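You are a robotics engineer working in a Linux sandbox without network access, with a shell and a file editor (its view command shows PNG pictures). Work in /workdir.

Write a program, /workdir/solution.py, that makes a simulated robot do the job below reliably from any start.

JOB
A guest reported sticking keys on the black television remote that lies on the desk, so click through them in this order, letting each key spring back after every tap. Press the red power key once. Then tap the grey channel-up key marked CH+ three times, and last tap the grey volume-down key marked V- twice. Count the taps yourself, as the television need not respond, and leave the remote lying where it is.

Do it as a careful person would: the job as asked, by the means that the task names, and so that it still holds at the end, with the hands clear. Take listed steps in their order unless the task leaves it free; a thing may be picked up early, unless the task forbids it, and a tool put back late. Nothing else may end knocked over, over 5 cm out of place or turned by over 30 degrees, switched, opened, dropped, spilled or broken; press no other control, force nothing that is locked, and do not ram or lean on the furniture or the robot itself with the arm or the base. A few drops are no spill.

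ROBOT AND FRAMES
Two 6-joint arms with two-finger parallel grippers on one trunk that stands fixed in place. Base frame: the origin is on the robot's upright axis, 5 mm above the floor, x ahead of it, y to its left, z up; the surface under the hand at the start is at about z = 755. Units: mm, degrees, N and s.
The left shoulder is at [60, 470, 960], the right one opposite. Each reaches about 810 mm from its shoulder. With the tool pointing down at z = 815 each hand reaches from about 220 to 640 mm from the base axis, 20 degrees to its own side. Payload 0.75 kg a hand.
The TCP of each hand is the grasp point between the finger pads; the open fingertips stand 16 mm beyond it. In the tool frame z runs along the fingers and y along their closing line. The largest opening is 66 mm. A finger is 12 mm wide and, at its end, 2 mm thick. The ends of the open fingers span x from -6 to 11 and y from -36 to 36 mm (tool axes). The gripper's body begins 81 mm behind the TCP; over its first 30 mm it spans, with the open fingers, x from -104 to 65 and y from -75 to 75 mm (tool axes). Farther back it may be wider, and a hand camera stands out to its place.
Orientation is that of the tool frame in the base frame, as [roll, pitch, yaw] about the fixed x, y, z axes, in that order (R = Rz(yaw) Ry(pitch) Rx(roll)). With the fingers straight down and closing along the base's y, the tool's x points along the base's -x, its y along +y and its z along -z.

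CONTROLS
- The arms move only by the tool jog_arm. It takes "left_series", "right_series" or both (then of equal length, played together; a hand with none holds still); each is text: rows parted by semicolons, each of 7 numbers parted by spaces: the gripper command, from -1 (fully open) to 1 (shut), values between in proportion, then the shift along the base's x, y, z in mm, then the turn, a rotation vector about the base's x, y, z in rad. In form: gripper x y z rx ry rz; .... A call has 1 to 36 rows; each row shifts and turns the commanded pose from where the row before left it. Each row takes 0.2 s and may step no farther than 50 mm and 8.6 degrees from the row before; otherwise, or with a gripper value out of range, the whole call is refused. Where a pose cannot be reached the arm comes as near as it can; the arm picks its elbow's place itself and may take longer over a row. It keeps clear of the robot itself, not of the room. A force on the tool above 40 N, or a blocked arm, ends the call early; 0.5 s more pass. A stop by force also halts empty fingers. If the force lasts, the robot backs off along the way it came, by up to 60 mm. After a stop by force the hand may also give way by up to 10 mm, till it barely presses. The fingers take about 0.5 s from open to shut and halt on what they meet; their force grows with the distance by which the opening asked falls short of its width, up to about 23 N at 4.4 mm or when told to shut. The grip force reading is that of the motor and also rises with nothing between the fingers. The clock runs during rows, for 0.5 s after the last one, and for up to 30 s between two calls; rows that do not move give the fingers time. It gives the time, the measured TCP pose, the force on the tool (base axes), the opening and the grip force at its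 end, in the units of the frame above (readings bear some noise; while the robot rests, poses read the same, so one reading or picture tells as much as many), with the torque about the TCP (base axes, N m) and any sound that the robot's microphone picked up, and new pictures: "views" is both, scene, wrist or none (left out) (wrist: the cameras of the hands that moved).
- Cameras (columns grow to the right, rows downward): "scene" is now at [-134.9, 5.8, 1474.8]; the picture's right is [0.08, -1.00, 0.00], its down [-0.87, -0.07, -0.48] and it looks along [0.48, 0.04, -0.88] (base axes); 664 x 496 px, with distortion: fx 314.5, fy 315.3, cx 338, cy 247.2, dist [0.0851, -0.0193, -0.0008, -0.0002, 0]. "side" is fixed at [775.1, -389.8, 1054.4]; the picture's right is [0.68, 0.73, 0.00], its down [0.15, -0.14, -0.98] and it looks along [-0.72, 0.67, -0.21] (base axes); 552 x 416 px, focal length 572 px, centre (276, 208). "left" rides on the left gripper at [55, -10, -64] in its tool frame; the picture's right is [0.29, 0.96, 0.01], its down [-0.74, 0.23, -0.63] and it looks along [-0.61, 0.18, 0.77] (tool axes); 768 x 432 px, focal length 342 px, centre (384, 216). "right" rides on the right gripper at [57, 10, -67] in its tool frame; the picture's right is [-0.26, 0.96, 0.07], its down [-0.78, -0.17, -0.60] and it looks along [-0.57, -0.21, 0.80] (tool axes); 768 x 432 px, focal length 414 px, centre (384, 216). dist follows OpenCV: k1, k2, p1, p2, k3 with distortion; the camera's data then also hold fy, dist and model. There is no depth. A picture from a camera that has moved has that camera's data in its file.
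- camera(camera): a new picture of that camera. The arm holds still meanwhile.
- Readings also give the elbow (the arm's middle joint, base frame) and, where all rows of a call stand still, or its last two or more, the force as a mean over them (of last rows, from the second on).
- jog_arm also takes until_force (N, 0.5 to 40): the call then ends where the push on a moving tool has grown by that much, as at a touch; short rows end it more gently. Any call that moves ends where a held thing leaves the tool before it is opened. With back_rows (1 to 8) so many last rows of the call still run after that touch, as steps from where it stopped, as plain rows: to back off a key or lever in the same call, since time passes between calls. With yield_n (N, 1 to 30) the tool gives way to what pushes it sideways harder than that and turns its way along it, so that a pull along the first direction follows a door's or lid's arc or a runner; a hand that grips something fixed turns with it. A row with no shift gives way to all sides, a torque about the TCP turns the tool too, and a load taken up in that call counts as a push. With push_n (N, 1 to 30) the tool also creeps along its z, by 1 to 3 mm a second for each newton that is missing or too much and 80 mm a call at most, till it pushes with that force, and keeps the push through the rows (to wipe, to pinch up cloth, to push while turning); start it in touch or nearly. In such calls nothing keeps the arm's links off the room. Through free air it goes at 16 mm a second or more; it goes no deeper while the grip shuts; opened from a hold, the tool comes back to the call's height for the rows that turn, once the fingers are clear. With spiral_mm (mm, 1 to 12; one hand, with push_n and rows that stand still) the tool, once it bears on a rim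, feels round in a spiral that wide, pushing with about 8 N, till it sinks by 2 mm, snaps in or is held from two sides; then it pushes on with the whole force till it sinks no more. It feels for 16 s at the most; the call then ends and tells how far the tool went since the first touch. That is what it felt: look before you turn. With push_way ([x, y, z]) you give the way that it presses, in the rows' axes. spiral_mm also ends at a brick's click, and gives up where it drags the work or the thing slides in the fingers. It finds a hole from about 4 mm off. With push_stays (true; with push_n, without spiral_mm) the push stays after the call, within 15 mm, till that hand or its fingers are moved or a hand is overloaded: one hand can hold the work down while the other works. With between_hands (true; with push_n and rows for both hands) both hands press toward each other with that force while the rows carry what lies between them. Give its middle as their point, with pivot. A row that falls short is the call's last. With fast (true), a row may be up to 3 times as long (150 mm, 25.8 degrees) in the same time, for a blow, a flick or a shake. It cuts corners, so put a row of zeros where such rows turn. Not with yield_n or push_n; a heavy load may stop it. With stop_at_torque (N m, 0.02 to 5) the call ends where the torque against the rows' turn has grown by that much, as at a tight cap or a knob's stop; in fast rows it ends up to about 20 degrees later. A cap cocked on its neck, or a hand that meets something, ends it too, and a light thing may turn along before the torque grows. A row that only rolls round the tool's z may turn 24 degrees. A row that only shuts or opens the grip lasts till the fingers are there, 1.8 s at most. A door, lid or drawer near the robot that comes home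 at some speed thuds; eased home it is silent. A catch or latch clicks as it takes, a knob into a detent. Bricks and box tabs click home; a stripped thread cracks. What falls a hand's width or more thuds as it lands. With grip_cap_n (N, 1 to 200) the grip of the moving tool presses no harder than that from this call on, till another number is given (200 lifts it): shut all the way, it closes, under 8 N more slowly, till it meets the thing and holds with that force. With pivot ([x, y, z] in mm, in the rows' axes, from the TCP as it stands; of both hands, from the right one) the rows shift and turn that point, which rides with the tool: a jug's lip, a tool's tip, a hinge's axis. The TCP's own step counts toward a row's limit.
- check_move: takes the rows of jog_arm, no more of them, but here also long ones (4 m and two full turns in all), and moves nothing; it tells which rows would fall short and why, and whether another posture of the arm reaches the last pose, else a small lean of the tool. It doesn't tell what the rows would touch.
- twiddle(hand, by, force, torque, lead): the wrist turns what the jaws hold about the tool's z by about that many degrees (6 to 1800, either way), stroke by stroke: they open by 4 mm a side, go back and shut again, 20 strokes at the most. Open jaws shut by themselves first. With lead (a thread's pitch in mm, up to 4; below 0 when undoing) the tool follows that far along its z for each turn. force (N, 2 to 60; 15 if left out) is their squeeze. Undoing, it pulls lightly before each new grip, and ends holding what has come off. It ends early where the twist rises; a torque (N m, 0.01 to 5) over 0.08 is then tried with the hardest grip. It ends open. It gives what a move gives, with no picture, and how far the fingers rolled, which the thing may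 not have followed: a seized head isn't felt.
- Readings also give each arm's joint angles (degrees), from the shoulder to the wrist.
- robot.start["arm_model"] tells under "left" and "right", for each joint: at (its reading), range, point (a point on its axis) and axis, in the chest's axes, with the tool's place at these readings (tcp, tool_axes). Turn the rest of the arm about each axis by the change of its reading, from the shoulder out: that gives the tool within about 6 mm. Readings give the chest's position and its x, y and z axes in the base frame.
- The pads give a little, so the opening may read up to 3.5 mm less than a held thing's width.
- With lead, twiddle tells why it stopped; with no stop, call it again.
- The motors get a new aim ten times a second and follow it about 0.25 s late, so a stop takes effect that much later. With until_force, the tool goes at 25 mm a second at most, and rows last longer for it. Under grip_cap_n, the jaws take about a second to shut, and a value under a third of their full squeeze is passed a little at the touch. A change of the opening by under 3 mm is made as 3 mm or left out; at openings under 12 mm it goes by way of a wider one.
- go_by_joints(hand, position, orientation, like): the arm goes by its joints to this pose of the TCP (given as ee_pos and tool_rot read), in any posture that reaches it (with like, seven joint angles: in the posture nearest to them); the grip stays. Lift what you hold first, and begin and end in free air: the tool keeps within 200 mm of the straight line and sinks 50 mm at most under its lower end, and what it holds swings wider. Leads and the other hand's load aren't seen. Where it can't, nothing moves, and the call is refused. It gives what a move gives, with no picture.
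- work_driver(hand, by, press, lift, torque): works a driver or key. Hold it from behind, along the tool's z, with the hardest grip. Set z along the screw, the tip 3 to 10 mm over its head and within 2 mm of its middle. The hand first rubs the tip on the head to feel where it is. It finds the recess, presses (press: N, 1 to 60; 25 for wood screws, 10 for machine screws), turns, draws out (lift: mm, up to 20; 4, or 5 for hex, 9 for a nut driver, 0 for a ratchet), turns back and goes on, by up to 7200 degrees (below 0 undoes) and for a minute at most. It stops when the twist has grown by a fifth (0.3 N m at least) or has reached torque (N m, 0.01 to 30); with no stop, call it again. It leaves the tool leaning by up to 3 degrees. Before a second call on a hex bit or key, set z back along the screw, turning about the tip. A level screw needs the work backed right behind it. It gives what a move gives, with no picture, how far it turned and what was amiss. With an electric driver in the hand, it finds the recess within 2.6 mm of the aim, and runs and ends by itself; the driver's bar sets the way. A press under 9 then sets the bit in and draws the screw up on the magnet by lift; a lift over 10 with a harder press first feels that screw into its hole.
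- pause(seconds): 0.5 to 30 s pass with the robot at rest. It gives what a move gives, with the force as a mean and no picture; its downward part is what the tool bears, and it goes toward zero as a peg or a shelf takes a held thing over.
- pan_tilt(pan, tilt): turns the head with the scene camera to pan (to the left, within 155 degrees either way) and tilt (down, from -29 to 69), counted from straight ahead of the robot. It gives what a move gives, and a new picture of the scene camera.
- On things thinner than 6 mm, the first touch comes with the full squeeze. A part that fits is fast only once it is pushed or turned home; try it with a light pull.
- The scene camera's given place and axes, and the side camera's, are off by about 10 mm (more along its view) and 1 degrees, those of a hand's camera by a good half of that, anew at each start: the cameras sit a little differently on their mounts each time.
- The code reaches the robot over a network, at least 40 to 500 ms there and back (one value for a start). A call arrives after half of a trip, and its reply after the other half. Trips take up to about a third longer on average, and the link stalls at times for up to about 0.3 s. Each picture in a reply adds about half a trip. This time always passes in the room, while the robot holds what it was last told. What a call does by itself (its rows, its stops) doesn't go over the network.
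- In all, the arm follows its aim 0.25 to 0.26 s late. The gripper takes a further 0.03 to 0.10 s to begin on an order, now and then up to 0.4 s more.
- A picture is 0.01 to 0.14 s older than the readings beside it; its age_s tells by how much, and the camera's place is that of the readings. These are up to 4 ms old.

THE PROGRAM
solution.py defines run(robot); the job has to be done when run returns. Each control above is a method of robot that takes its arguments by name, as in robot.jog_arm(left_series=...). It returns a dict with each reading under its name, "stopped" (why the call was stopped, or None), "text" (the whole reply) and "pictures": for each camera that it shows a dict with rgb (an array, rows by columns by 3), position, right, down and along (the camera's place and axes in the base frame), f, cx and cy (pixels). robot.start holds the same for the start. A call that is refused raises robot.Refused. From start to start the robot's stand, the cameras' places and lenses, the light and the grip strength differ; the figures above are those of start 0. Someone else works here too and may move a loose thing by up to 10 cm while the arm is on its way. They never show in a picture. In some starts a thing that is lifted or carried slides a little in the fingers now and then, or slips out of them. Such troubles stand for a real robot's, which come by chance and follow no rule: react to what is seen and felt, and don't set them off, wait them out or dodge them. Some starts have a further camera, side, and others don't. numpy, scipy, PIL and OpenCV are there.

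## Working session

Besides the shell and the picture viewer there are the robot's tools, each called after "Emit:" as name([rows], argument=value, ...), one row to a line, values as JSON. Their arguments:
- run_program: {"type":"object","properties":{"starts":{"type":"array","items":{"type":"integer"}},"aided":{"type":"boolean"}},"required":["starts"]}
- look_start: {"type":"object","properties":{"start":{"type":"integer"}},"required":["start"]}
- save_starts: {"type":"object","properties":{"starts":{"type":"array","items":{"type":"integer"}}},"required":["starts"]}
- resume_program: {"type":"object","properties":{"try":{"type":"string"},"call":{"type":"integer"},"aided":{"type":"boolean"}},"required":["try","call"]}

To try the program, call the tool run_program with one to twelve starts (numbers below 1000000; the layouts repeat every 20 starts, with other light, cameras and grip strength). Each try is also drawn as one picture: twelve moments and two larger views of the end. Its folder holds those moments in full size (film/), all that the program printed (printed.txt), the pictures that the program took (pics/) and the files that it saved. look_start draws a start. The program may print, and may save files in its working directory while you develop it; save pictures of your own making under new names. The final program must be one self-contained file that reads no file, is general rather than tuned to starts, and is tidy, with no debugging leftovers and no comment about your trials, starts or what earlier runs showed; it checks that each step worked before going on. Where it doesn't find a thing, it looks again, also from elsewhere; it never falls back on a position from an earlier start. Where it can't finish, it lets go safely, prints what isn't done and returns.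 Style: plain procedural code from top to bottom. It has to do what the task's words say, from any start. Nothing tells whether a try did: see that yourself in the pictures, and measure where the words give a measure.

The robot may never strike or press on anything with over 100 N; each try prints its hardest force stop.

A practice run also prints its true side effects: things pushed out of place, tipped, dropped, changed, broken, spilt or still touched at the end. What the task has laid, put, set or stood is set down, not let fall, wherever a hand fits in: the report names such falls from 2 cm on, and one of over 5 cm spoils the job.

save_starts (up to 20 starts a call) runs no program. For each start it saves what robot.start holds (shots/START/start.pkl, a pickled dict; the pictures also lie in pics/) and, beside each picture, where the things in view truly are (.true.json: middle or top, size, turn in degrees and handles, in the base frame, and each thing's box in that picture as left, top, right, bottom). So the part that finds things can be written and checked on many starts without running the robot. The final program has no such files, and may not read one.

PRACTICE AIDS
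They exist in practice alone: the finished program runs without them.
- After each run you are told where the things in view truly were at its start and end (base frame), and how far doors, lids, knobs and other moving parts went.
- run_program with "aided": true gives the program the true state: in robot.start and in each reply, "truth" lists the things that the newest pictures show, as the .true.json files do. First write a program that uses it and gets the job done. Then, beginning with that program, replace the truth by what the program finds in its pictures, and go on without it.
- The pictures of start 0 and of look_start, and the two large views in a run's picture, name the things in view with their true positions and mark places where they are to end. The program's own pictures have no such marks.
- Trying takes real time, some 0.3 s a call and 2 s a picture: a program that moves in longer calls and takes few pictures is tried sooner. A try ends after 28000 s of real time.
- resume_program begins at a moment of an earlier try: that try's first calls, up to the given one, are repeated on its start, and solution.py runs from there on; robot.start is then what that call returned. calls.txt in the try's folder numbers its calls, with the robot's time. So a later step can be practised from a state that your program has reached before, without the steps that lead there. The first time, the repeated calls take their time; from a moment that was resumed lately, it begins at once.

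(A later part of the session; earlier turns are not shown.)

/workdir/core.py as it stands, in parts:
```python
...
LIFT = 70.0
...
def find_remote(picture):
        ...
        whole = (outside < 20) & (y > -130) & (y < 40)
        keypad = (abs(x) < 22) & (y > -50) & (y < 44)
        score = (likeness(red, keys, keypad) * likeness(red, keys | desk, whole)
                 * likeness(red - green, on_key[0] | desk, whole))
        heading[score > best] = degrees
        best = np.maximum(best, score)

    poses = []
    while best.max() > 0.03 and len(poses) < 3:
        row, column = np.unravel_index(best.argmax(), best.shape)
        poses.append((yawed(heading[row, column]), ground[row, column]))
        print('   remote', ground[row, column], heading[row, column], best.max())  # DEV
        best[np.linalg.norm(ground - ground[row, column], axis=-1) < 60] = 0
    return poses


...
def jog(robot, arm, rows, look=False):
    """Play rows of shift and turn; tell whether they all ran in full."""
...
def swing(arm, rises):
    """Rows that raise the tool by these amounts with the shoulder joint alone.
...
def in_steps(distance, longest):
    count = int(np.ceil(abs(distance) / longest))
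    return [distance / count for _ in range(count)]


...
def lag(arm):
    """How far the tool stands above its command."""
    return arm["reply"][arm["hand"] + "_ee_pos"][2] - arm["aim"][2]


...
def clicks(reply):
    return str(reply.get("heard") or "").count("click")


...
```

```bash
cd /workdir && ls -la --time-style=full-iso *.py && ls runs && sed -n 1,14p runs/004_start2/solution.py && grep -n "overtravel\|OVERTRAVEL" core.py
```

```text
-rw-r--r-- 1 agent agent 23607 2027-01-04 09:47:06.501044559 +0000 core.py
-rw-r--r-- 1 agent agent  1259 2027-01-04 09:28:33.122793159 +0000 dev1.py
-rw-r--r-- 1 agent agent  2589 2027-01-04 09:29:08.296176331 +0000 dev2.py
-rw-r--r-- 1 agent agent  2954 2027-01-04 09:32:47.098873520 +0000 dev3.py
-rw-r--r-- 1 agent agent   743 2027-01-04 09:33:07.639200859 +0000 dev4.py
-rw-r--r-- 1 agent agent  9030 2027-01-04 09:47:06.482914604 +0000 motion.py
-rw-r--r-- 1 agent agent 24450 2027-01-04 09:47:06.506914605 +0000 solution.py
-rw-r--r-- 1 agent agent  1421 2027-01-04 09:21:15.618840463 +0000 summ.py
-rw-r--r-- 1 agent agent   690 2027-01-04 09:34:27.003533071 +0000 t1.py
-rw-r--r-- 1 agent agent  1391 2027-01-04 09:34:37.019288056 +0000 t2.py
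-rw-r--r-- 1 agent agent   660 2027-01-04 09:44:06.138263858 +0000 t3.py
-rw-r--r-- 1 agent agent 14206 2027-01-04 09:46:04.361000453 +0000 vision.py
-rw-r--r-- 1 agent agent   843 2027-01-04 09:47:06.506824418 +0000 wrap.py
002_start0
003_start0
003_start1
003_start14
004_start12
004_start13
004_start2
004_start6
006_start0
006_start14
import numpy as np, pickle
from scipy.spatial.transform import Rotation as Rot
def run(robot):
    log=[]
    def T(r): return {t['name']:t for t in (r['truth']['things'] if isinstance(r['truth'],dict) else r['truth'])}
    r=robot.pan_tilt(pan=0,tilt=55); log.append(('scene','scene',r))
    th=T(r)
    mid=np.array(th['television remote']['centre'])
    key=np.mean([th[f'television remote {k} up key']['handles'][0] for k in ('channel','volume')],0)
    S={H:dict(p=np.array(robot.start[H+'_ee_pos']),R=Rot.from_euler('xyz',robot.start[H+'_tool_rot'],degrees=True)) for H in ('left','right')}
    def go(H,tip,g,tag,n=8):
        sg=1 if H=='left' else -1
        u=key-[60,470*sg,0];u[2]=0;u/=np.linalg.norm(u)
        a=np.radians(30); z=np.sin(a)*u-[0,0,np.cos(a)]
50:OVERTRAVEL = 10.0
503:    overtravel = OVERTRAVEL
509:        heard = tap(robot, arm, height + overtravel)
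512:        elif overtravel < 40:
513:            overtravel += 6
```

```bash
cd /workdir && python3 - <<'E'
s=open('core.py').read()
s=s.replace("""        heard = tap(robot, arm, height + overtravel)
""","""        slack = np.clip(DESCENT_LAG - lag(arm), 0, 10)
        heard = tap(robot, arm, height + slack + overtravel)
""")
s=s.replace("OVERTRAVEL = 10.0\n","DESCENT_LAG = 4.0\nOVERTRAVEL = 10.0\n")
s=s.replace("best.max() > 0.03 and","best.max() > 0.22 and")
open('core.py','w').write(s)
E
cat > wrap_split.py <<'E'


_run = run
NOTES = []
def tap(robot, arm, depth):
    l0 = lag(arm)
    jog(robot, arm, swing(arm, in_steps(-depth, 7)), look=True)
    r = arm["reply"]
    th = r['truth']['things'] if isinstance(r['truth'], dict) else r['truth']
    keys = {t['name'][18:-4]: t['now'] for t in th if t['name'].startswith('television remote') and t['name'].endswith('key')}
    l1 = lag(arm)
    jog(robot, arm, swing(arm, in_steps(LIFT, 20)), look=True)
    NOTES.append(f"{arm['hand'][0]} lag {l0:.1f}->{l1:.1f} fz {r[arm['hand']+'_ft_force'][2]} {r.get('heard')}/{arm['reply'].get('heard')} seen {len(keys)} " + str({k: v for k, v in keys.items() if abs(v) > 0.05}))
    return clicks(r) + clicks(arm["reply"])

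def run(robot):
    import pickle, io, contextlib
    log = []
    class W:
        start = robot.start
        Refused = robot.Refused
        def __getattr__(self, n):
            def f(**k):
                r = getattr(robot, n)(**k)
                log.append((n, k, r))
                H = 'left' if 'left_series' in k else 'right'
                print('         #', len(log), r['t'], H, r[H+'_ee_pos'], r[H+'_ft_force'], r['stopped'], r.get('heard'), 'out of reach' in r['text'])
                return r
            return f
    out = io.StringIO()
    try:
        with contextlib.redirect_stdout(out):
            _run(W())
    finally:
        pickle.dump(log, open('log.pkl', 'wb'))
        open('debug.txt', 'w').write(out.getvalue())
    print('\n'.join(NOTES))
    print(out.getvalue().strip().split('\n')[-1], 'calls', len(log), 'heard', [(i + 1, r['heard']) for i, (n, k, r) in enumerate(log) if r.get('heard')])
E
cat core.py wrap_split.py > solution.py
```

```text
(no output)
```

Emit:
run_program(starts=[41,42,43,44,45,46,47,48,49,50], aided=true)

```text
start 41: the program ran to its end; ended at 74 s after 38 calls; force stops 0; side effects: none; picture: runs/007_start41/film.png
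truly, at the start (base frame, mm): television remote power key middle [423.0, -54.0, 781.0], slid to -0.0 (shut 0.0, open 2.0); television remote channel up key middle [390.0, -41.0, 781.0], slid to -0.0 (shut 0.0, open 2.0); television remote volume down key middle [397.0, -9.0, 781.0], slid to -0.0 (shut 0.0, open 2.0); remote battery cover middle [342.0, 57.0, 775.0], turned to -0.0 degrees (shut 0.0, open 115.0); television remote channel down key middle [378.0, -21.0, 781.0], slid to -0.0 (shut 0.0, open 2.0); television remote volume up key middle [409.0, -30.0, 781.0], slid to -0.0 (shut 0.0, open 2.0); television remote middle [376.0, 4.0, 767.0], turned -148.0 degrees; paper coffee cup middle [544.0, 171.0, 801.0], turned -112.0 degrees; teal battery middle [545.0, -268.0, 767.0], turned -77.0 degrees; teal battery middle [568.0, -264.0, 767.0], turned -76.0 degrees; teal battery middle [592.0, -259.0, 767.0], turned -81.0 degrees; amenity tray middle [549.0, -65.0, 767.0], turned -86.0 degrees; teaspoon middle [524.0, 292.0, 763.0], turned -129.0 degrees; fresh battery dish middle [581.0, -294.0, 768.0], turned -79.0 degrees; teal nine-volt battery middle [587.0, -325.0, 768.0], turned -169.0 degrees; water glass middle [662.0, 164.0, 801.0], turned -173.0 degrees
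truly, at the end (base frame, mm): television remote power key middle [425.0, -51.0, 781.0], slid to -0.0 (shut 0.0, open 2.0); television remote channel up key middle [393.0, -38.0, 781.0], slid to -0.0 (shut 0.0, open 2.0); television remote volume down key middle [398.0, -6.0, 781.0], slid to -0.0 (shut 0.0, open 2.0); teaspoon middle [524.0, 292.0, 763.0], turned -129.0 degrees; paper coffee cup middle [544.0, 171.0, 801.0], turned -112.0 degrees; teal battery middle [545.0, -268.0, 767.0], turned -77.0 degrees; remote battery cover middle [343.0, 60.0, 775.0], turned to -0.0 degrees (shut 0.0, open 115.0); sugar sachet middle [515.0, 417.0, 758.0], turned -110.0 degrees; teal battery middle [568.0, -264.0, 767.0], turned -76.0 degrees; fresh battery dish middle [581.0, -294.0, 768.0], turned -79.0 degrees; teal nine-volt battery middle [587.0, -325.0, 768.0], turned -169.0 degrees; television remote volume up key middle [411.0, -26.0, 781.0], slid to -0.0 (shut 0.0, open 2.0); television remote channel down key middle [380.0, -18.0, 781.0], slid to -0.0 (shut 0.0, open 2.0); teal battery middle [592.0, -259.0, 767.0], turned -81.0 degrees; battery tester middle [553.0, -440.0, 768.0], turned -83.0 degrees; battery tester test key middle [572.0, -438.0, 778.0], slid to -0.0 (shut 0.0, open 2.0)
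truly, parts that move: television remote power key slides from 0 (shut) to 2 (open) mm: -0 at the start, -0 to 2.5 on the way, -0 at the end; television remote channel up key slides from 0 (shut) to 2 (open) mm: -0 at the start, -0 to 2.5 on the way, -0 at the end; television remote volume down key slides from 0 (shut) to 2 (open) mm: -0 at the start, -0 to 2.5 on the way, -0 at the end; remote battery cover turns from 0 (shut) to 115 (open) degrees: -0 at the start, -0 to -0 on the way, -0 at the end; television remote channel down key slides from 0 (shut) to 2 (open) mm: -0 at the start, -0 to -0 on the way, -0 at the end; television remote volume up key slides from 0 (shut) to 2 (open) mm: -0 at the start, -0 to -0 on the way, -0 at the end; battery tester test key slides from 0 (shut) to 2 (open) mm: -0 at the start, -0 to -0 on the way, -0 at the end
r lag 1.7->11.7 fz 9.7 click/None seen 5 {'power': 2.5}
r lag 1.5->11.3 fz 11.1 click/None seen 5 {'channel up': 2.5}
r lag 0.4->11.5 fz 10.7 click/None seen 5 {'channel up': 2.5}
r lag 1.4->11.4 fz 10.5 click/None seen 5 {'channel up': 2.5}
r lag 1.1->10.5 fz 8.6 click/None seen 5 {'volume down': 2.5}
r lag 1.6->10.9 fz 9.5 click/None seen 5 {'volume down': 2.5}
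All six taps clicked. calls 38 heard [(11, 'click'), (16, 'click'), (21, 'click'), (26, 'click'), (30, 'click'), (35, 'click')]

start 42: the program ran to its end; ended at 97 s after 35 calls; force stops 0; side effects: none; picture: runs/007_start42/film.png
truly, at the start (base frame, mm): television remote power key middle [398.0, 129.0, 776.0], slid to -0.0 (shut 0.0, open 2.0); television remote channel up key middle [398.0, 94.0, 776.0], slid to -0.0 (shut 0.0, open 2.0); television remote volume down key middle [365.0, 89.0, 776.0], slid to -0.0 (shut 0.0, open 2.0); remote battery cover middle [323.0, 14.0, 770.0], turned to -0.0 degrees (shut 0.0, open 115.0); television remote channel down key middle [383.0, 75.0, 776.0], slid to -0.0 (shut 0.0, open 2.0); television remote middle [361.0, 65.0, 762.0], turned -37.0 degrees; television remote volume up key middle [380.0, 108.0, 776.0], slid to -0.0 (shut 0.0, open 2.0); paper coffee cup middle [513.0, 241.0, 796.0], turned -101.0 degrees; teaspoon middle [485.0, 374.0, 758.0], turned -89.0 degrees; teal battery middle [504.0, -180.0, 762.0], turned -87.0 degrees; teal battery middle [529.0, -180.0, 762.0], turned -87.0 degrees; teal battery middle [555.0, -180.0, 762.0], turned -92.0 degrees; fresh battery dish middle [537.0, -211.0, 763.0], turned -89.0 degrees; amenity tray middle [566.0, 38.0, 761.0], turned -86.0 degrees; sugar sachet middle [468.0, 499.0, 753.0], turned -68.0 degrees; teal nine-volt battery middle [537.0, -242.0, 763.0], turned -179.0 degrees
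truly, at the end (base frame, mm): television remote power key middle [398.0, 129.0, 776.0], slid to -0.0 (shut 0.0, open 2.0); television remote channel up key middle [398.0, 94.0, 776.0], slid to -0.0 (shut 0.0, open 2.0); television remote volume down key middle [365.0, 89.0, 776.0], slid to -0.0 (shut 0.0, open 2.0); paper coffee cup middle [513.0, 241.0, 796.0], turned -101.0 degrees; television remote volume up key middle [380.0, 108.0, 776.0], slid to -0.0 (shut 0.0, open 2.0); teaspoon middle [485.0, 374.0, 758.0], turned -89.0 degrees; television remote channel down key middle [383.0, 75.0, 776.0], slid to -0.0 (shut 0.0, open 2.0); television remote middle [361.0, 65.0, 762.0], turned -37.0 degrees; teal battery middle [504.0, -180.0, 762.0], turned -87.0 degrees; teal nine-volt battery middle [537.0, -242.0, 763.0], turned -179.0 degrees; fresh battery dish middle [537.0, -211.0, 763.0], turned -89.0 degrees; teal battery middle [529.0, -180.0, 762.0], turned -87.0 degrees; battery tester test key middle [558.0, -363.0, 773.0], slid to -0.0 (shut 0.0, open 2.0); battery tester middle [541.0, -373.0, 763.0], turned -59.0 degrees; sugar sachet middle [468.0, 499.0, 753.0], turned -68.0 degrees; teal battery middle [555.0, -180.0, 762.0], turned -92.0 degrees
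truly, parts that move: television remote power key slides from 0 (shut) to 2 (open) mm: -0 at the start, -0 to -0 on the way, -0 at the end; television remote channel up key slides from 0 (shut) to 2 (open) mm: -0 at the start, -0 to -0 on the way, -0 at the end; television remote volume down key slides from 0 (shut) to 2 (open) mm: -0 at the start, -0 to -0 on the way, -0 at the end; remote battery cover turns from 0 (shut) to 115 (open) degrees: -0 at the start, -0 to -0 on the way, -0 at the end; television remote channel down key slides from 0 (shut) to 2 (open) mm: -0 at the start, -0 to -0 on the way, -0 at the end; television remote volume up key slides from 0 (shut) to 2 (open) mm: -0 at the start, -0 to -0 on the way, -0 at the end; battery tester test key slides from 0 (shut) to 2 (open) mm: -0 at the start, -0 to -0 on the way, -0 at the end

Not done: I/O, CH+, CH+, CH+, V-, V- calls 35 heard []

start 43: the program ran to its end; ended at 69 s after 37 calls; force stops 0; side effects: none; picture: runs/007_start43/film.png
truly, at the start (base frame, mm): television remote power key middle [404.0, -47.0, 778.0], slid to -0.0 (shut 0.0, open 2.0); television remote channel up key middle [371.0, -35.0, 778.0], slid to -0.0 (shut 0.0, open 2.0); television remote volume down key middle [376.0, -3.0, 778.0], slid to -0.0 (shut 0.0, open 2.0); remote battery cover middle [321.0, 62.0, 771.0], turned to -0.0 degrees (shut 0.0, open 115.0); television remote channel down key middle [358.0, -15.0, 778.0], slid to -0.0 (shut 0.0, open 2.0); television remote volume up key middle [390.0, -23.0, 778.0], slid to -0.0 (shut 0.0, open 2.0); television remote middle [355.0, 9.0, 764.0], turned -147.0 degrees; paper coffee cup middle [532.0, 142.0, 798.0], turned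 -52.0 degrees; teal battery middle [494.0, -244.0, 763.0], turned -102.0 degrees; teal battery middle [516.0, -251.0, 763.0], turned -101.0 degrees; amenity tray middle [546.0, -57.0, 763.0], turned -112.0 degrees; fresh battery dish middle [516.0, -283.0, 765.0], turned -104.0 degrees; teal battery middle [541.0, -257.0, 763.0], turned -107.0 degrees; teaspoon middle [528.0, 286.0, 760.0], turned -123.0 degrees; teal nine-volt battery middle [508.0, -314.0, 765.0], turned 166.0 degrees; water glass middle [658.0, 141.0, 798.0], turned 160.0 degrees
truly, at the end (base frame, mm): television remote power key middle [404.0, -46.0, 778.0], slid to -0.0 (shut 0.0, open 2.0); television remote channel up key middle [371.0, -34.0, 778.0], slid to -0.0 (shut 0.0, open 2.0); television remote volume down key middle [377.0, -2.0, 778.0], slid to -0.0 (shut 0.0, open 2.0); teal battery middle [494.0, -244.0, 763.0], turned -102.0 degrees; teal nine-volt battery middle [508.0, -314.0, 765.0], turned 166.0 degrees; teal battery middle [516.0, -251.0, 763.0], turned -101.0 degrees; fresh battery dish middle [516.0, -283.0, 765.0], turned -104.0 degrees; teaspoon middle [528.0, 286.0, 760.0], turned -123.0 degrees; teal battery middle [541.0, -257.0, 763.0], turned -107.0 degrees; remote battery cover middle [321.0, 63.0, 771.0], turned to -0.0 degrees (shut 0.0, open 115.0); paper coffee cup middle [532.0, 142.0, 798.0], turned -52.0 degrees; sugar sachet middle [515.0, 412.0, 755.0], turned -77.0 degrees; battery tester middle [506.0, -470.0, 765.0], turned -135.0 degrees; battery tester test key middle [520.0, -484.0, 775.0], slid to -0.0 (shut 0.0, open 2.0); television remote volume up key middle [390.0, -22.0, 778.0], slid to -0.0 (shut 0.0, open 2.0); television remote channel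 down key middle [358.0, -14.0, 778.0], slid to -0.0 (shut 0.0, open 2.0)
truly, parts that move: television remote power key slides from 0 (shut) to 2 (open) mm: -0 at the start, -0 to 2.5 on the way, -0 at the end; television remote channel up key slides from 0 (shut) to 2 (open) mm: -0 at the start, -0 to 2.5 on the way, -0 at the end; television remote volume down key slides from 0 (shut) to 2 (open) mm: -0 at the start, -0 to 2.5 on the way, -0 at the end; remote battery cover turns from 0 (shut) to 115 (open) degrees: -0 at the start, -0 to -0 on the way, -0 at the end; television remote channel down key slides from 0 (shut) to 2 (open) mm: -0 at the start, -0 to -0 on the way, -0 at the end; television remote volume up key slides from 0 (shut) to 2 (open) mm: -0 at the start, -0 to -0 on the way, -0 at the end; battery tester test key slides from 0 (shut) to 2 (open) mm: -0 at the start, -0 to -0 on the way, -0 at the end
r lag 2.9->12.2 fz 10.7 click/None seen 5 {'power': 2.5}
r lag 1.9->11.4 fz 10.5 click/None seen 5 {'channel up': 2.5}
r lag 6.2->13.6 fz 12.1 click/None seen 5 {'channel up': 2.5}
r lag 3.4->11.0 fz 11.2 click/None seen 5 {'channel up': 2.5}
r lag 2.4->10.6 fz 9.0 click/None seen 5 {'volume down': 2.5}
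r lag 5.5->12.1 fz 9.8 click/None seen 5 {'volume down': 2.5}
All six taps clicked. calls 37 heard [(11, 'click'), (17, 'click'), (21, 'click'), (26, 'click'), (30, 'click'), (34, 'click')]

start 44: the program ran to its end; ended at 72 s after 40 calls; force stops 0; side effects: none; picture: runs/007_start44/film.png
truly, at the start (base frame, mm): television remote power key middle [500.0, 15.0, 795.0], slid to -0.0 (shut 0.0, open 2.0); television remote channel up key middle [481.0, -14.0, 795.0], slid to -0.0 (shut 0.0, open 2.0); television remote volume down key middle [451.0, -2.0, 795.0], slid to -0.0 (shut 0.0, open 2.0); remote battery cover middle [375.0, -42.0, 788.0], turned to -0.0 degrees (shut 0.0, open 115.0); television remote channel down key middle [459.0, -23.0, 795.0], slid to -0.0 (shut 0.0, open 2.0); television remote volume up key middle [473.0, 6.0, 795.0], slid to -0.0 (shut 0.0, open 2.0); television remote middle [434.0, -20.0, 781.0], turned -70.0 degrees; paper coffee cup middle [625.0, 104.0, 815.0], turned -39.0 degrees; teaspoon middle [606.0, 249.0, 777.0], turned -133.0 degrees; teal battery middle [550.0, -295.0, 781.0], turned -94.0 degrees; amenity tray middle [632.0, -93.0, 781.0], turned -96.0 degrees; teal battery middle [573.0, -298.0, 781.0], turned -93.0 degrees; teal battery middle [598.0, -300.0, 781.0], turned -98.0 degrees; fresh battery dish middle [577.0, -329.0, 782.0], turned -96.0 degrees; teal nine-volt battery middle [574.0, -359.0, 782.0], turned 174.0 degrees; sugar sachet middle [613.0, 363.0, 772.0], turned -109.0 degrees
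truly, at the end (base frame, mm): television remote power key middle [502.0, 17.0, 795.0], slid to -0.0 (shut 0.0, open 2.0); television remote channel up key middle [483.0, -12.0, 795.0], slid to -0.0 (shut 0.0, open 2.0); television remote volume down key middle [453.0, 0.0, 795.0], slid to -0.0 (shut 0.0, open 2.0); teal battery middle [550.0, -295.0, 781.0], turned -94.0 degrees; teal battery middle [573.0, -298.0, 781.0], turned -93.0 degrees; remote battery cover middle [377.0, -40.0, 788.0], turned to -0.0 degrees (shut 0.0, open 115.0); teal nine-volt battery middle [574.0, -359.0, 782.0], turned 174.0 degrees; fresh battery dish middle [577.0, -329.0, 782.0], turned -96.0 degrees; teal battery middle [598.0, -300.0, 781.0], turned -98.0 degrees; teaspoon middle [606.0, 249.0, 777.0], turned -133.0 degrees; television remote channel down key middle [461.0, -20.0, 795.0], slid to -0.0 (shut 0.0, open 2.0); sugar sachet middle [613.0, 363.0, 772.0], turned -109.0 degrees; television remote volume up key middle [476.0, 9.0, 795.0], slid to -0.0 (shut 0.0, open 2.0); television remote middle [437.0, -18.0, 781.0], turned -70.0 degrees; paper coffee cup middle [625.0, 104.0, 815.0], turned -39.0 degrees; battery tester middle [568.0, -535.0, 782.0], turned -102.0 degrees
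truly, parts that move: television remote power key slides from 0 (shut) to 2 (open) mm: -0 at the start, -0 to 2.5 on the way, -0 at the end; television remote channel up key slides from 0 (shut) to 2 (open) mm: -0 at the start, -0 to 2.5 on the way, -0 at the end; television remote volume down key slides from 0 (shut) to 2 (open) mm: -0 at the start, -0 to 2.5 on the way, -0 at the end; remote battery cover turns from 0 (shut) to 115 (open) degrees: -0 at the start, -0 to -0 on the way, -0 at the end; television remote channel down key slides from 0 (shut) to 2 (open) mm: -0 at the start, -0 to -0 on the way, -0 at the end; television remote volume up key slides from 0 (shut) to 2 (open) mm: -0 at the start, -0 to -0 on the way, -0 at the end
r lag 3.9->11.8 fz 8.3 click/None seen 5 {'power': 2.5}
r lag 2.0->12.3 fz 6.9 click/None seen 5 {'channel up': 2.2}
r lag 0.0->11.1 fz 8.6 click/None seen 5 {'channel up': 2.5}
r lag 1.6->11.9 fz 9.7 click/None seen 5 {'channel up': 2.5}
r lag 2.8->12.7 fz 8.4 click/None seen 5 {'volume down': 2.5}
r lag 4.8->13.4 fz 9.0 click/None seen 5 {'volume down': 2.5}
All six taps clicked. calls 40 heard [(10, 'click'), (16, 'click'), (21, 'click'), (26, 'click'), (32, 'click'), (37, 'click')]

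start 45: the program ran to its end; ended at 70 s after 35 calls; force stops 0; side effects: none; picture: runs/007_start45/film.png
truly, at the start (base frame, mm): television remote power key middle [489.0, -8.0, 794.0], slid to -0.0 (shut 0.0, open 2.0); television remote channel up key middle [454.0, -9.0, 794.0], slid to -0.0 (shut 0.0, open 2.0); television remote volume down key middle [447.0, 23.0, 794.0], slid to -0.0 (shut 0.0, open 2.0); remote battery cover middle [372.0, 65.0, 787.0], turned to -0.0 degrees (shut 0.0, open 115.0); television remote channel down key middle [434.0, 6.0, 794.0], slid to -0.0 (shut 0.0, open 2.0); television remote middle [423.0, 28.0, 780.0], turned -126.0 degrees; television remote volume up key middle [467.0, 9.0, 794.0], slid to -0.0 (shut 0.0, open 2.0); teal battery middle [486.0, -280.0, 779.0], turned -45.0 degrees; teal battery middle [504.0, -264.0, 779.0], turned -44.0 degrees; paper coffee cup middle [588.0, 156.0, 813.0], turned -66.0 degrees; teal battery middle [522.0, -247.0, 779.0], turned -49.0 degrees; fresh battery dish middle [529.0, -281.0, 780.0], turned -47.0 degrees; teal nine-volt battery middle [550.0, -302.0, 781.0], turned -137.0 degrees; amenity tray middle [620.0, -38.0, 780.0], turned -95.0 degrees; teaspoon middle [589.0, 300.0, 775.0], turned -41.0 degrees; water glass middle [714.0, 150.0, 813.0], turned 139.0 degrees
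truly, at the end (base frame, mm): television remote power key middle [488.0, -9.0, 794.0], slid to -0.0 (shut 0.0, open 2.0); television remote channel up key middle [453.0, -9.0, 794.0], slid to -0.0 (shut 0.0, open 2.0); television remote volume down key middle [447.0, 23.0, 794.0], slid to -0.0 (shut 0.0, open 2.0); teal battery middle [486.0, -280.0, 779.0], turned -45.0 degrees; teal battery middle [504.0, -264.0, 779.0], turned -44.0 degrees; teal battery middle [522.0, -247.0, 779.0], turned -49.0 degrees; fresh battery dish middle [529.0, -281.0, 780.0], turned -47.0 degrees; remote battery cover middle [372.0, 65.0, 787.0], turned to -0.0 degrees (shut 0.0, open 115.0); teal nine-volt battery middle [550.0, -302.0, 781.0], turned -137.0 degrees; paper coffee cup middle [588.0, 156.0, 813.0], turned -66.0 degrees; battery tester middle [534.0, -437.0, 781.0], turned -105.0 degrees; teaspoon middle [589.0, 300.0, 775.0], turned -41.0 degrees; television remote channel down key middle [433.0, 5.0, 794.0], slid to -0.0 (shut 0.0, open 2.0); television remote middle [422.0, 27.0, 780.0], turned -126.0 degrees; sugar sachet middle [591.0, 431.0, 771.0], turned -105.0 degrees; television remote volume up key middle [466.0, 9.0, 794.0], slid to -0.0 (shut 0.0, open 2.0)
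truly, parts that move: television remote power key slides from 0 (shut) to 2 (open) mm: -0 at the start, -0 to 2.5 on the way, -0 at the end; television remote channel up key slides from 0 (shut) to 2 (open) mm: -0 at the start, -0 to 2.5 on the way, -0 at the end; television remote volume down key slides from 0 (shut) to 2 (open) mm: -0 at the start, -0 to 2.5 on the way, -0 at the end; remote battery cover turns from 0 (shut) to 115 (open) degrees: -0 at the start, -0 to -0 on the way, -0 at the end; television remote channel down key slides from 0 (shut) to 2 (open) mm: -0 at the start, -0 to -0 on the way, -0 at the end; television remote volume up key slides from 0 (shut) to 2 (open) mm: -0 at the start, -0 to -0 on the way, -0 at the end; battery tester test key slides from 0 (shut) to 2 (open) mm: -0 at the start, -0 to -0 on the way, -0 at the end
r lag 0.4->11.7 fz 10.6 click/None seen 5 {'power': 2.5}
r lag 0.8->11.4 fz 7.8 click/None seen 5 {'channel up': 2.4}
r lag 3.0->10.9 fz 8.3 click/None seen 5 {'channel up': 2.5}
r lag -6.1->11.7 fz 9.0 click/None seen 5 {'channel up': 2.0}
r lag 0.3->10.5 fz 9.8 click/None seen 5 {'volume down': 2.5}
r lag 2.6->10.7 fz 7.3 click/None seen 5 {'volume down': 2.5}
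All six taps clicked. calls 35 heard [(10, 'click'), (14, 'click'), (17, 'click'), (25, 'click'), (29, 'click'), (32, 'click')]

start 46: the program ran to its end; ended at 74 s after 37 calls; force stops 0; side effects: none; picture: runs/007_start46/film.png
truly, at the start (base frame, mm): television remote power key middle [483.0, 27.0, 794.0], slid to -0.0 (shut 0.0, open 2.0); television remote channel up key middle [483.0, -8.0, 794.0], slid to -0.0 (shut 0.0, open 2.0); television remote volume down key middle [451.0, -14.0, 794.0], slid to -0.0 (shut 0.0, open 2.0); remote battery cover middle [408.0, -88.0, 787.0], turned to -0.0 degrees (shut 0.0, open 115.0); television remote channel down key middle [468.0, -27.0, 794.0], slid to -0.0 (shut 0.0, open 2.0); television remote middle [446.0, -38.0, 780.0], turned -37.0 degrees; television remote volume up key middle [465.0, 5.0, 794.0], slid to -0.0 (shut 0.0, open 2.0); teal battery middle [570.0, -284.0, 779.0], turned -117.0 degrees; teal battery middle [590.0, -296.0, 779.0], turned -117.0 degrees; teal nine-volt battery middle [567.0, -352.0, 781.0], turned 151.0 degrees; fresh battery dish middle [582.0, -325.0, 780.0], turned -119.0 degrees; teal battery middle [611.0, -308.0, 779.0], turned -122.0 degrees; amenity tray middle [655.0, -106.0, 779.0], turned -93.0 degrees; paper coffee cup middle [633.0, 110.0, 813.0], turned -151.0 degrees
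truly, at the end (base frame, mm): television remote power key middle [486.0, 24.0, 794.0], slid to -0.0 (shut 0.0, open 2.0); television remote channel up key middle [485.0, -11.0, 794.0], slid to -0.0 (shut 0.0, open 2.0); television remote volume down key middle [453.0, -16.0, 794.0], slid to -0.0 (shut 0.0, open 2.0); remote battery cover middle [409.0, -90.0, 787.0], turned to -0.0 degrees (shut 0.0, open 115.0); teal battery middle [570.0, -284.0, 779.0], turned -117.0 degrees; teal nine-volt battery middle [567.0, -352.0, 781.0], turned 151.0 degrees; fresh battery dish middle [582.0, -325.0, 780.0], turned -119.0 degrees; teal battery middle [590.0, -296.0, 779.0], turned -117.0 degrees; television remote channel down key middle [470.0, -30.0, 794.0], slid to -0.0 (shut 0.0, open 2.0); teal battery middle [611.0, -308.0, 779.0], turned -122.0 degrees; television remote middle [448.0, -41.0, 780.0], turned -38.0 degrees; television remote volume up key middle [468.0, 2.0, 794.0], slid to -0.0 (shut 0.0, open 2.0); teaspoon middle [640.0, 243.0, 775.0], turned -108.0 degrees; sugar sachet middle [628.0, 379.0, 771.0], turned -100.0 degrees; battery tester middle [555.0, -503.0, 781.0], turned -127.0 degrees; battery tester test key middle [571.0, -514.0, 791.0], slid to -0.0 (shut 0.0, open 2.0)
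truly, parts that move: television remote power key slides from 0 (shut) to 2 (open) mm: -0 at the start, -0 to 2.5 on the way, -0 at the end; television remote channel up key slides from 0 (shut) to 2 (open) mm: -0 at the start, -0 to 2.5 on the way, -0 at the end; television remote volume down key slides from 0 (shut) to 2 (open) mm: -0 at the start, -0 to 2.5 on the way, -0 at the end; remote battery cover turns from 0 (shut) to 115 (open) degrees: -0 at the start, -0 to -0 on the way, -0 at the end; television remote channel down key slides from 0 (shut) to 2 (open) mm: -0 at the start, -0 to -0 on the way, -0 at the end; television remote volume up key slides from 0 (shut) to 2 (open) mm: -0 at the start, -0 to -0 on the way, -0 at the end; battery tester test key slides from 0 (shut) to 2 (open) mm: -0 at the start, -0 to -0 on the way, -0 at the end
l lag 0.1->11.3 fz 11.3 click/None seen 5 {'power': 2.5}
l lag -0.8->10.7 fz 8.1 click/None seen 5 {'channel up': 2.5}
l lag -2.1->10.2 fz 8.8 click/None seen 5 {'channel up': 2.5}
l lag -0.1->11.1 fz 9.3 click/None seen 5 {'channel up': 2.5}
l lag 0.4->11.4 fz 10.7 click/None seen 5 {'volume down': 2.5}
l lag 1.0->11.5 fz 9.7 click/None seen 5 {'volume down': 2.5}
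All six taps clicked. calls 37 heard [(11, 'click'), (15, 'click'), (20, 'click'), (24, 'click'), (29, 'click'), (34, 'click')]

start 47: the program ran to its end; ended at 63 s after 36 calls; force stops 0; side effects: none; picture: runs/007_start47/film.png
truly, at the start (base frame, mm): television remote power key middle [476.0, 39.0, 779.0], slid to -0.0 (shut 0.0, open 2.0); television remote channel up key middle [456.0, 10.0, 779.0], slid to -0.0 (shut 0.0, open 2.0); television remote volume down key middle [426.0, 23.0, 779.0], slid to -0.0 (shut 0.0, open 2.0); remote battery cover middle [350.0, -16.0, 772.0], turned to -0.0 degrees (shut 0.0, open 115.0); television remote volume up key middle [449.0, 31.0, 779.0], slid to -0.0 (shut 0.0, open 2.0); television remote channel down key middle [434.0, 2.0, 779.0], slid to -0.0 (shut 0.0, open 2.0); paper coffee cup middle [588.0, 163.0, 799.0], turned -66.0 degrees; television remote middle [409.0, 5.0, 765.0], turned -70.0 degrees; teaspoon middle [581.0, 305.0, 761.0], turned -136.0 degrees; teal battery middle [536.0, -274.0, 764.0], turned -144.0 degrees; teal nine-volt battery middle [500.0, -333.0, 766.0], turned 123.0 degrees; hotel mug middle [678.0, 263.0, 798.0], turned 174.0 degrees; sugar sachet middle [556.0, 427.0, 756.0], turned -37.0 degrees; teal battery middle [548.0, -293.0, 764.0], turned -144.0 degrees; fresh battery dish middle [526.0, -316.0, 765.0], turned -147.0 degrees; amenity tray middle [603.0, -44.0, 764.0], turned -94.0 degrees
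truly, at the end (base frame, mm): television remote power key middle [477.0, 39.0, 779.0], slid to -0.0 (shut 0.0, open 2.0); television remote channel up key middle [457.0, 9.0, 779.0], slid to -0.0 (shut 0.0, open 2.0); television remote volume down key middle [427.0, 22.0, 779.0], slid to -0.0 (shut 0.0, open 2.0); teal nine-volt battery middle [500.0, -333.0, 766.0], turned 123.0 degrees; fresh battery dish middle [526.0, -316.0, 765.0], turned -147.0 degrees; teal battery middle [536.0, -274.0, 764.0], turned -144.0 degrees; teal battery middle [548.0, -293.0, 764.0], turned -144.0 degrees; teal battery middle [561.0, -314.0, 764.0], turned -149.0 degrees; teaspoon middle [581.0, 305.0, 761.0], turned -136.0 degrees; paper coffee cup middle [588.0, 163.0, 799.0], turned -66.0 degrees; remote battery cover middle [351.0, -17.0, 772.0], turned to -0.0 degrees (shut 0.0, open 115.0); sugar sachet middle [556.0, 427.0, 756.0], turned -37.0 degrees; television remote volume up key middle [450.0, 30.0, 779.0], slid to -0.0 (shut 0.0, open 2.0); battery tester test key middle [565.0, -480.0, 776.0], slid to -0.0 (shut 0.0, open 2.0); television remote channel down key middle [435.0, 1.0, 779.0], slid to -0.0 (shut 0.0, open 2.0); television remote middle [410.0, 4.0, 765.0], turned -70.0 degrees
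truly, parts that move: television remote power key slides from 0 (shut) to 2 (open) mm: -0 at the start, -0 to 2.5 on the way, -0 at the end; television remote channel up key slides from 0 (shut) to 2 (open) mm: -0 at the start, -0 to 2.5 on the way, -0 at the end; television remote volume down key slides from 0 (shut) to 2 (open) mm: -0 at the start, -0 to 2.5 on the way, -0 at the end; remote battery cover turns from 0 (shut) to 115 (open) degrees: -0 at the start, -0 to -0 on the way, -0 at the end; television remote volume up key slides from 0 (shut) to 2 (open) mm: -0 at the start, -0 to -0 on the way, -0 at the end; television remote channel down key slides from 0 (shut) to 2 (open) mm: -0 at the start, -0 to -0 on the way, -0 at the end; battery tester test key slides from 0 (shut) to 2 (open) mm: -0 at the start, -0 to -0 on the way, -0 at the end
l lag 2.1->11.5 fz 9.9 click/None seen 5 {'power': 2.5}
l lag 0.3->11.0 fz 8.9 click/None seen 5 {'channel up': 2.5}
l lag 4.0->11.3 fz 7.6 click/None seen 5 {'channel up': 2.5}
l lag -0.3->11.3 fz 10.0 click/None seen 5 {'channel up': 2.5}
l lag 0.7->10.5 fz 9.2 click/None seen 5 {'volume down': 2.5}
l lag 4.2->11.0 fz 9.7 click/None seen 5 {'volume down': 2.5}
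All six taps clicked. calls 36 heard [(11, 'click'), (15, 'click'), (19, 'click'), (24, 'click'), (29, 'click'), (33, 'click')]

start 48: the program ran to its end; ended at 68 s after 38 calls; force stops 0; side effects: none; picture: runs/007_start48/film.png
truly, at the start (base frame, mm): television remote power key middle [492.0, -4.0, 793.0], slid to -0.0 (shut 0.0, open 2.0); television remote channel up key middle [475.0, -35.0, 793.0], slid to -0.0 (shut 0.0, open 2.0); television remote volume down key middle [444.0, -24.0, 793.0], slid to -0.0 (shut 0.0, open 2.0); television remote volume up key middle [466.0, -15.0, 793.0], slid to -0.0 (shut 0.0, open 2.0); remote battery cover middle [370.0, -68.0, 787.0], turned to -0.0 degrees (shut 0.0, open 115.0); television remote channel down key middle [453.0, -44.0, 793.0], slid to -0.0 (shut 0.0, open 2.0); television remote middle [428.0, -43.0, 779.0], turned -66.0 degrees; paper coffee cup middle [573.0, 134.0, 813.0], turned -65.0 degrees; teaspoon middle [567.0, 265.0, 775.0], turned -39.0 degrees; teal battery middle [578.0, -266.0, 779.0], turned -128.0 degrees; teal nine-volt battery middle [563.0, -331.0, 780.0], turned 140.0 degrees; teal battery middle [596.0, -281.0, 779.0], turned -127.0 degrees; fresh battery dish middle [582.0, -309.0, 780.0], turned -130.0 degrees; teal battery middle [615.0, -297.0, 779.0], turned -132.0 degrees; sugar sachet middle [542.0, 391.0, 770.0], turned -92.0 degrees; water glass middle [696.0, 135.0, 813.0], turned 165.0 degrees
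truly, at the end (base frame, mm): television remote power key middle [494.0, -2.0, 793.0], slid to -0.0 (shut 0.0, open 2.0); television remote channel up key middle [477.0, -33.0, 793.0], slid to -0.0 (shut 0.0, open 2.0); television remote volume down key middle [446.0, -22.0, 793.0], slid to -0.0 (shut 0.0, open 2.0); remote battery cover middle [373.0, -66.0, 787.0], turned to -0.0 degrees (shut 0.0, open 115.0); teal nine-volt battery middle [563.0, -331.0, 780.0], turned 140.0 degrees; sugar sachet middle [542.0, 391.0, 770.0], turned -92.0 degrees; teal battery middle [578.0, -266.0, 779.0], turned -128.0 degrees; teaspoon middle [567.0, 265.0, 775.0], turned -39.0 degrees; paper coffee cup middle [573.0, 134.0, 813.0], turned -65.0 degrees; fresh battery dish middle [582.0, -309.0, 780.0], turned -130.0 degrees; television remote channel down key middle [455.0, -42.0, 793.0], slid to -0.0 (shut 0.0, open 2.0); teal battery middle [596.0, -281.0, 779.0], turned -127.0 degrees; television remote middle [431.0, -41.0, 779.0], turned -66.0 degrees; teal battery middle [615.0, -297.0, 779.0], turned -132.0 degrees; television remote volume up key middle [468.0, -12.0, 793.0], slid to -0.0 (shut 0.0, open 2.0); tea sachet middle [622.0, 390.0, 771.0], turned -95.0 degrees
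truly, parts that move: television remote power key slides from 0 (shut) to 2 (open) mm: -0 at the start, -0 to 2.5 on the way, -0 at the end; television remote channel up key slides from 0 (shut) to 2 (open) mm: -0 at the start, -0 to 2.5 on the way, -0 at the end; television remote volume down key slides from 0 (shut) to 2 (open) mm: -0 at the start, -0 to 2.5 on the way, -0 at the end; television remote volume up key slides from 0 (shut) to 2 (open) mm: -0 at the start, -0 to -0 on the way, -0 at the end; remote battery cover turns from 0 (shut) to 115 (open) degrees: -0 at the start, -0 to -0 on the way, -0 at the end; television remote channel down key slides from 0 (shut) to 2 (open) mm: -0 at the start, -0 to -0 on the way, -0 at the end
r lag -2.7->11.3 fz 10.8 click/None seen 5 {'power': 2.5}
r lag -0.8->11.7 fz 9.8 click/None seen 5 {'channel up': 2.5}
r lag -1.5->11.0 fz 9.3 click/None seen 5 {'channel up': 2.5}
r lag -1.3->10.9 fz 10.0 click/None seen 5 {'channel up': 2.5}
r lag -0.6->12.1 fz 10.1 click/None seen 5 {'volume down': 2.5}
r lag -0.9->12.2 fz 11.2 click/None seen 5 {'volume down': 2.5}
All six taps clicked. calls 38 heard [(10, 'click'), (15, 'click'), (19, 'click'), (24, 'click'), (30, 'click'), (35, 'click')]

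start 49: the program ran to its end; ended at 76 s after 38 calls; force stops 0; side effects: none; picture: runs/007_start49/film.png
truly, at the start (base frame, mm): television remote power key middle [480.0, -41.0, 792.0], slid to -0.0 (shut 0.0, open 2.0); television remote channel up key middle [445.0, -43.0, 792.0], slid to -0.0 (shut 0.0, open 2.0); television remote volume down key middle [438.0, -11.0, 792.0], slid to -0.0 (shut 0.0, open 2.0); remote battery cover middle [361.0, 27.0, 786.0], turned to -0.0 degrees (shut 0.0, open 115.0); paper coffee cup middle [561.0, 180.0, 812.0], turned -133.0 degrees; teaspoon middle [530.0, 316.0, 774.0], turned -111.0 degrees; television remote channel down key middle [426.0, -30.0, 792.0], slid to -0.0 (shut 0.0, open 2.0); television remote volume up key middle [458.0, -25.0, 792.0], slid to -0.0 (shut 0.0, open 2.0); television remote middle [413.0, -8.0, 778.0], turned -124.0 degrees; hotel mug middle [651.0, 286.0, 811.0], turned -151.0 degrees; sugar sachet middle [502.0, 430.0, 769.0], turned -39.0 degrees; water glass middle [693.0, 193.0, 812.0], turned -169.0 degrees; teal battery middle [573.0, -257.0, 778.0], turned -74.0 degrees; amenity tray middle [620.0, -26.0, 778.0], turned -85.0 degrees; teal battery middle [595.0, -253.0, 778.0], turned -74.0 degrees; tea sachet middle [599.0, 435.0, 770.0], turned -92.0 degrees
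truly, at the end (base frame, mm): television remote power key middle [481.0, -39.0, 792.0], slid to -0.0 (shut 0.0, open 2.0); television remote channel up key middle [446.0, -41.0, 792.0], slid to -0.0 (shut 0.0, open 2.0); television remote volume down key middle [438.0, -10.0, 792.0], slid to -0.0 (shut 0.0, open 2.0); teaspoon middle [530.0, 316.0, 774.0], turned -111.0 degrees; paper coffee cup middle [561.0, 180.0, 812.0], turned -133.0 degrees; sugar sachet middle [502.0, 430.0, 769.0], turned -39.0 degrees; teal battery middle [573.0, -257.0, 778.0], turned -74.0 degrees; remote battery cover middle [361.0, 28.0, 786.0], turned to -0.0 degrees (shut 0.0, open 115.0); teal battery middle [595.0, -253.0, 778.0], turned -74.0 degrees; television remote channel down key middle [426.0, -28.0, 792.0], slid to -0.0 (shut 0.0, open 2.0); fresh battery dish middle [609.0, -280.0, 779.0], turned -76.0 degrees; teal nine-volt battery middle [616.0, -309.0, 779.0], turned -166.0 degrees; television remote volume up key middle [458.0, -23.0, 792.0], slid to -0.0 (shut 0.0, open 2.0); television remote middle [414.0, -7.0, 778.0], turned -124.0 degrees; teal battery middle [619.0, -247.0, 778.0], turned -79.0 degrees; battery tester middle [587.0, -447.0, 779.0], turned -77.0 degrees
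truly, parts that move: television remote power key slides from 0 (shut) to 2 (open) mm: -0 at the start, -0 to 2.5 on the way, -0 at the end; television remote channel up key slides from 0 (shut) to 2 (open) mm: -0 at the start, -0 to 2.5 on the way, -0 at the end; television remote volume down key slides from 0 (shut) to 2 (open) mm: -0 at the start, -0 to 2.5 on the way, -0 at the end; remote battery cover turns from 0 (shut) to 115 (open) degrees: -0 at the start, -0 to -0 on the way, -0 at the end; television remote channel down key slides from 0 (shut) to 2 (open) mm: -0 at the start, -0 to -0 on the way, -0 at the end; television remote volume up key slides from 0 (shut) to 2 (open) mm: -0 at the start, -0 to -0 on the way, -0 at the end
r lag 3.8->11.9 fz 9.1 click/None seen 5 {'power': 2.5}
r lag 1.2->11.4 fz 9.9 click/None seen 5 {'channel up': 2.5}
r lag 1.0->11.2 fz 8.5 click/None seen 5 {'channel up': 2.5}
r lag 2.8->11.3 fz 8.2 click/None seen 5 {'channel up': 2.5}
r lag 1.8->10.5 fz 9.6 click/None seen 5 {'volume down': 2.5}
r lag 1.5->10.8 fz 9.0 click/None seen 5 {'volume down': 2.5}
All six taps clicked. calls 38 heard [(11, 'click'), (17, 'click'), (22, 'click'), (26, 'click'), (30, 'click'), (35, 'click')]

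start 50: the program ran to its end; ended at 193 s after 79 calls; force stops 0; side effects: none; picture: runs/007_start50/film.png
truly, at the start (base frame, mm): television remote power key middle [415.0, 62.0, 794.0], slid to -0.0 (shut 0.0, open 2.0); television remote channel up key middle [414.0, 27.0, 794.0], slid to -0.0 (shut 0.0, open 2.0); television remote volume down key middle [382.0, 22.0, 794.0], slid to -0.0 (shut 0.0, open 2.0); remote battery cover middle [339.0, -52.0, 788.0], turned to -0.0 degrees (shut 0.0, open 115.0); television remote channel down key middle [400.0, 8.0, 794.0], slid to -0.0 (shut 0.0, open 2.0); television remote middle [377.0, -3.0, 780.0], turned -38.0 degrees; television remote volume up key middle [397.0, 41.0, 794.0], slid to -0.0 (shut 0.0, open 2.0); teal battery middle [466.0, -277.0, 779.0], turned -86.0 degrees; teal battery middle [490.0, -277.0, 779.0], turned -86.0 degrees; teal battery middle [516.0, -276.0, 779.0], turned -91.0 degrees; amenity tray middle [592.0, -88.0, 779.0], turned -126.0 degrees; fresh battery dish middle [499.0, -306.0, 780.0], turned -88.0 degrees; paper coffee cup middle [561.0, 142.0, 814.0], turned -84.0 degrees; teal nine-volt battery middle [499.0, -336.0, 781.0], turned -178.0 degrees; teaspoon middle [569.0, 289.0, 776.0], turned -74.0 degrees; sugar sachet middle [567.0, 412.0, 771.0], turned -97.0 degrees
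truly, at the end (base frame, mm): television remote power key middle [416.0, 60.0, 794.0], slid to -0.0 (shut 0.0, open 2.0); television remote channel up key middle [416.0, 25.0, 794.0], slid to -0.0 (shut 0.0, open 2.0); television remote volume down key middle [384.0, 20.0, 794.0], slid to -0.0 (shut 0.0, open 2.0); teal battery middle [466.0, -277.0, 779.0], turned -86.0 degrees; teal battery middle [490.0, -277.0, 779.0], turned -86.0 degrees; teal nine-volt battery middle [499.0, -336.0, 781.0], turned -178.0 degrees; fresh battery dish middle [499.0, -306.0, 780.0], turned -88.0 degrees; teal battery middle [516.0, -276.0, 779.0], turned -91.0 degrees; battery tester test key middle [517.0, -461.0, 791.0], slid to -0.0 (shut 0.0, open 2.0); remote battery cover middle [340.0, -54.0, 788.0], turned to -0.0 degrees (shut 0.0, open 115.0); battery tester middle [499.0, -469.0, 781.0], turned -67.0 degrees; paper coffee cup middle [561.0, 142.0, 814.0], turned -84.0 degrees; television remote volume up key middle [398.0, 39.0, 794.0], slid to -0.0 (shut 0.0, open 2.0); teaspoon middle [569.0, 289.0, 776.0], turned -74.0 degrees; sugar sachet middle [567.0, 412.0, 771.0], turned -97.0 degrees; television remote channel down key middle [401.0, 6.0, 794.0], slid to -0.0 (shut 0.0, open 2.0)
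truly, parts that move: television remote power key slides from 0 (shut) to 2 (open) mm: -0 at the start, -0 to 2.5 on the way, -0 at the end; television remote channel up key slides from 0 (shut) to 2 (open) mm: -0 at the start, -0 to 2.5 on the way, -0 at the end; television remote volume down key slides from 0 (shut) to 2 (open) mm: -0 at the start, -0 to 2.5 on the way, -0 at the end; remote battery cover turns from 0 (shut) to 115 (open) degrees: -0 at the start, -0 to -0 on the way, -0 at the end; television remote channel down key slides from 0 (shut) to 2 (open) mm: -0 at the start, -0 to -0 on the way, -0 at the end; television remote volume up key slides from 0 (shut) to 2 (open) mm: -0 at the start, -0 to -0 on the way, -0 at the end; battery tester test key slides from 0 (shut) to 2 (open) mm: -0 at the start, -0 to -0 on the way, -0 at the end
l lag 0.4->11.2 fz 9.3 click/None seen 5 {'power': 2.5}
l lag 0.1->10.6 fz 9.3 click/None seen 5 {'channel up': 2.5}
l lag -2.1->10.6 fz 9.2 click/None seen 5 {'channel up': 2.5}
l lag -4.4->10.5 fz 10.0 click/None seen 5 {'channel up': 2.5}
l lag 3.3->11.9 fz 7.0 click/None seen 5 {'volume down': 2.5}
l lag 4.3->12.1 fz 6.7 click/None seen 5 {'volume down': 2.5}
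All six taps clicked. calls 79 heard [(11, 'click'), (16, 'click'), (22, 'click'), (28, 'click'), (57, 'click'), (76, 'click')]
```

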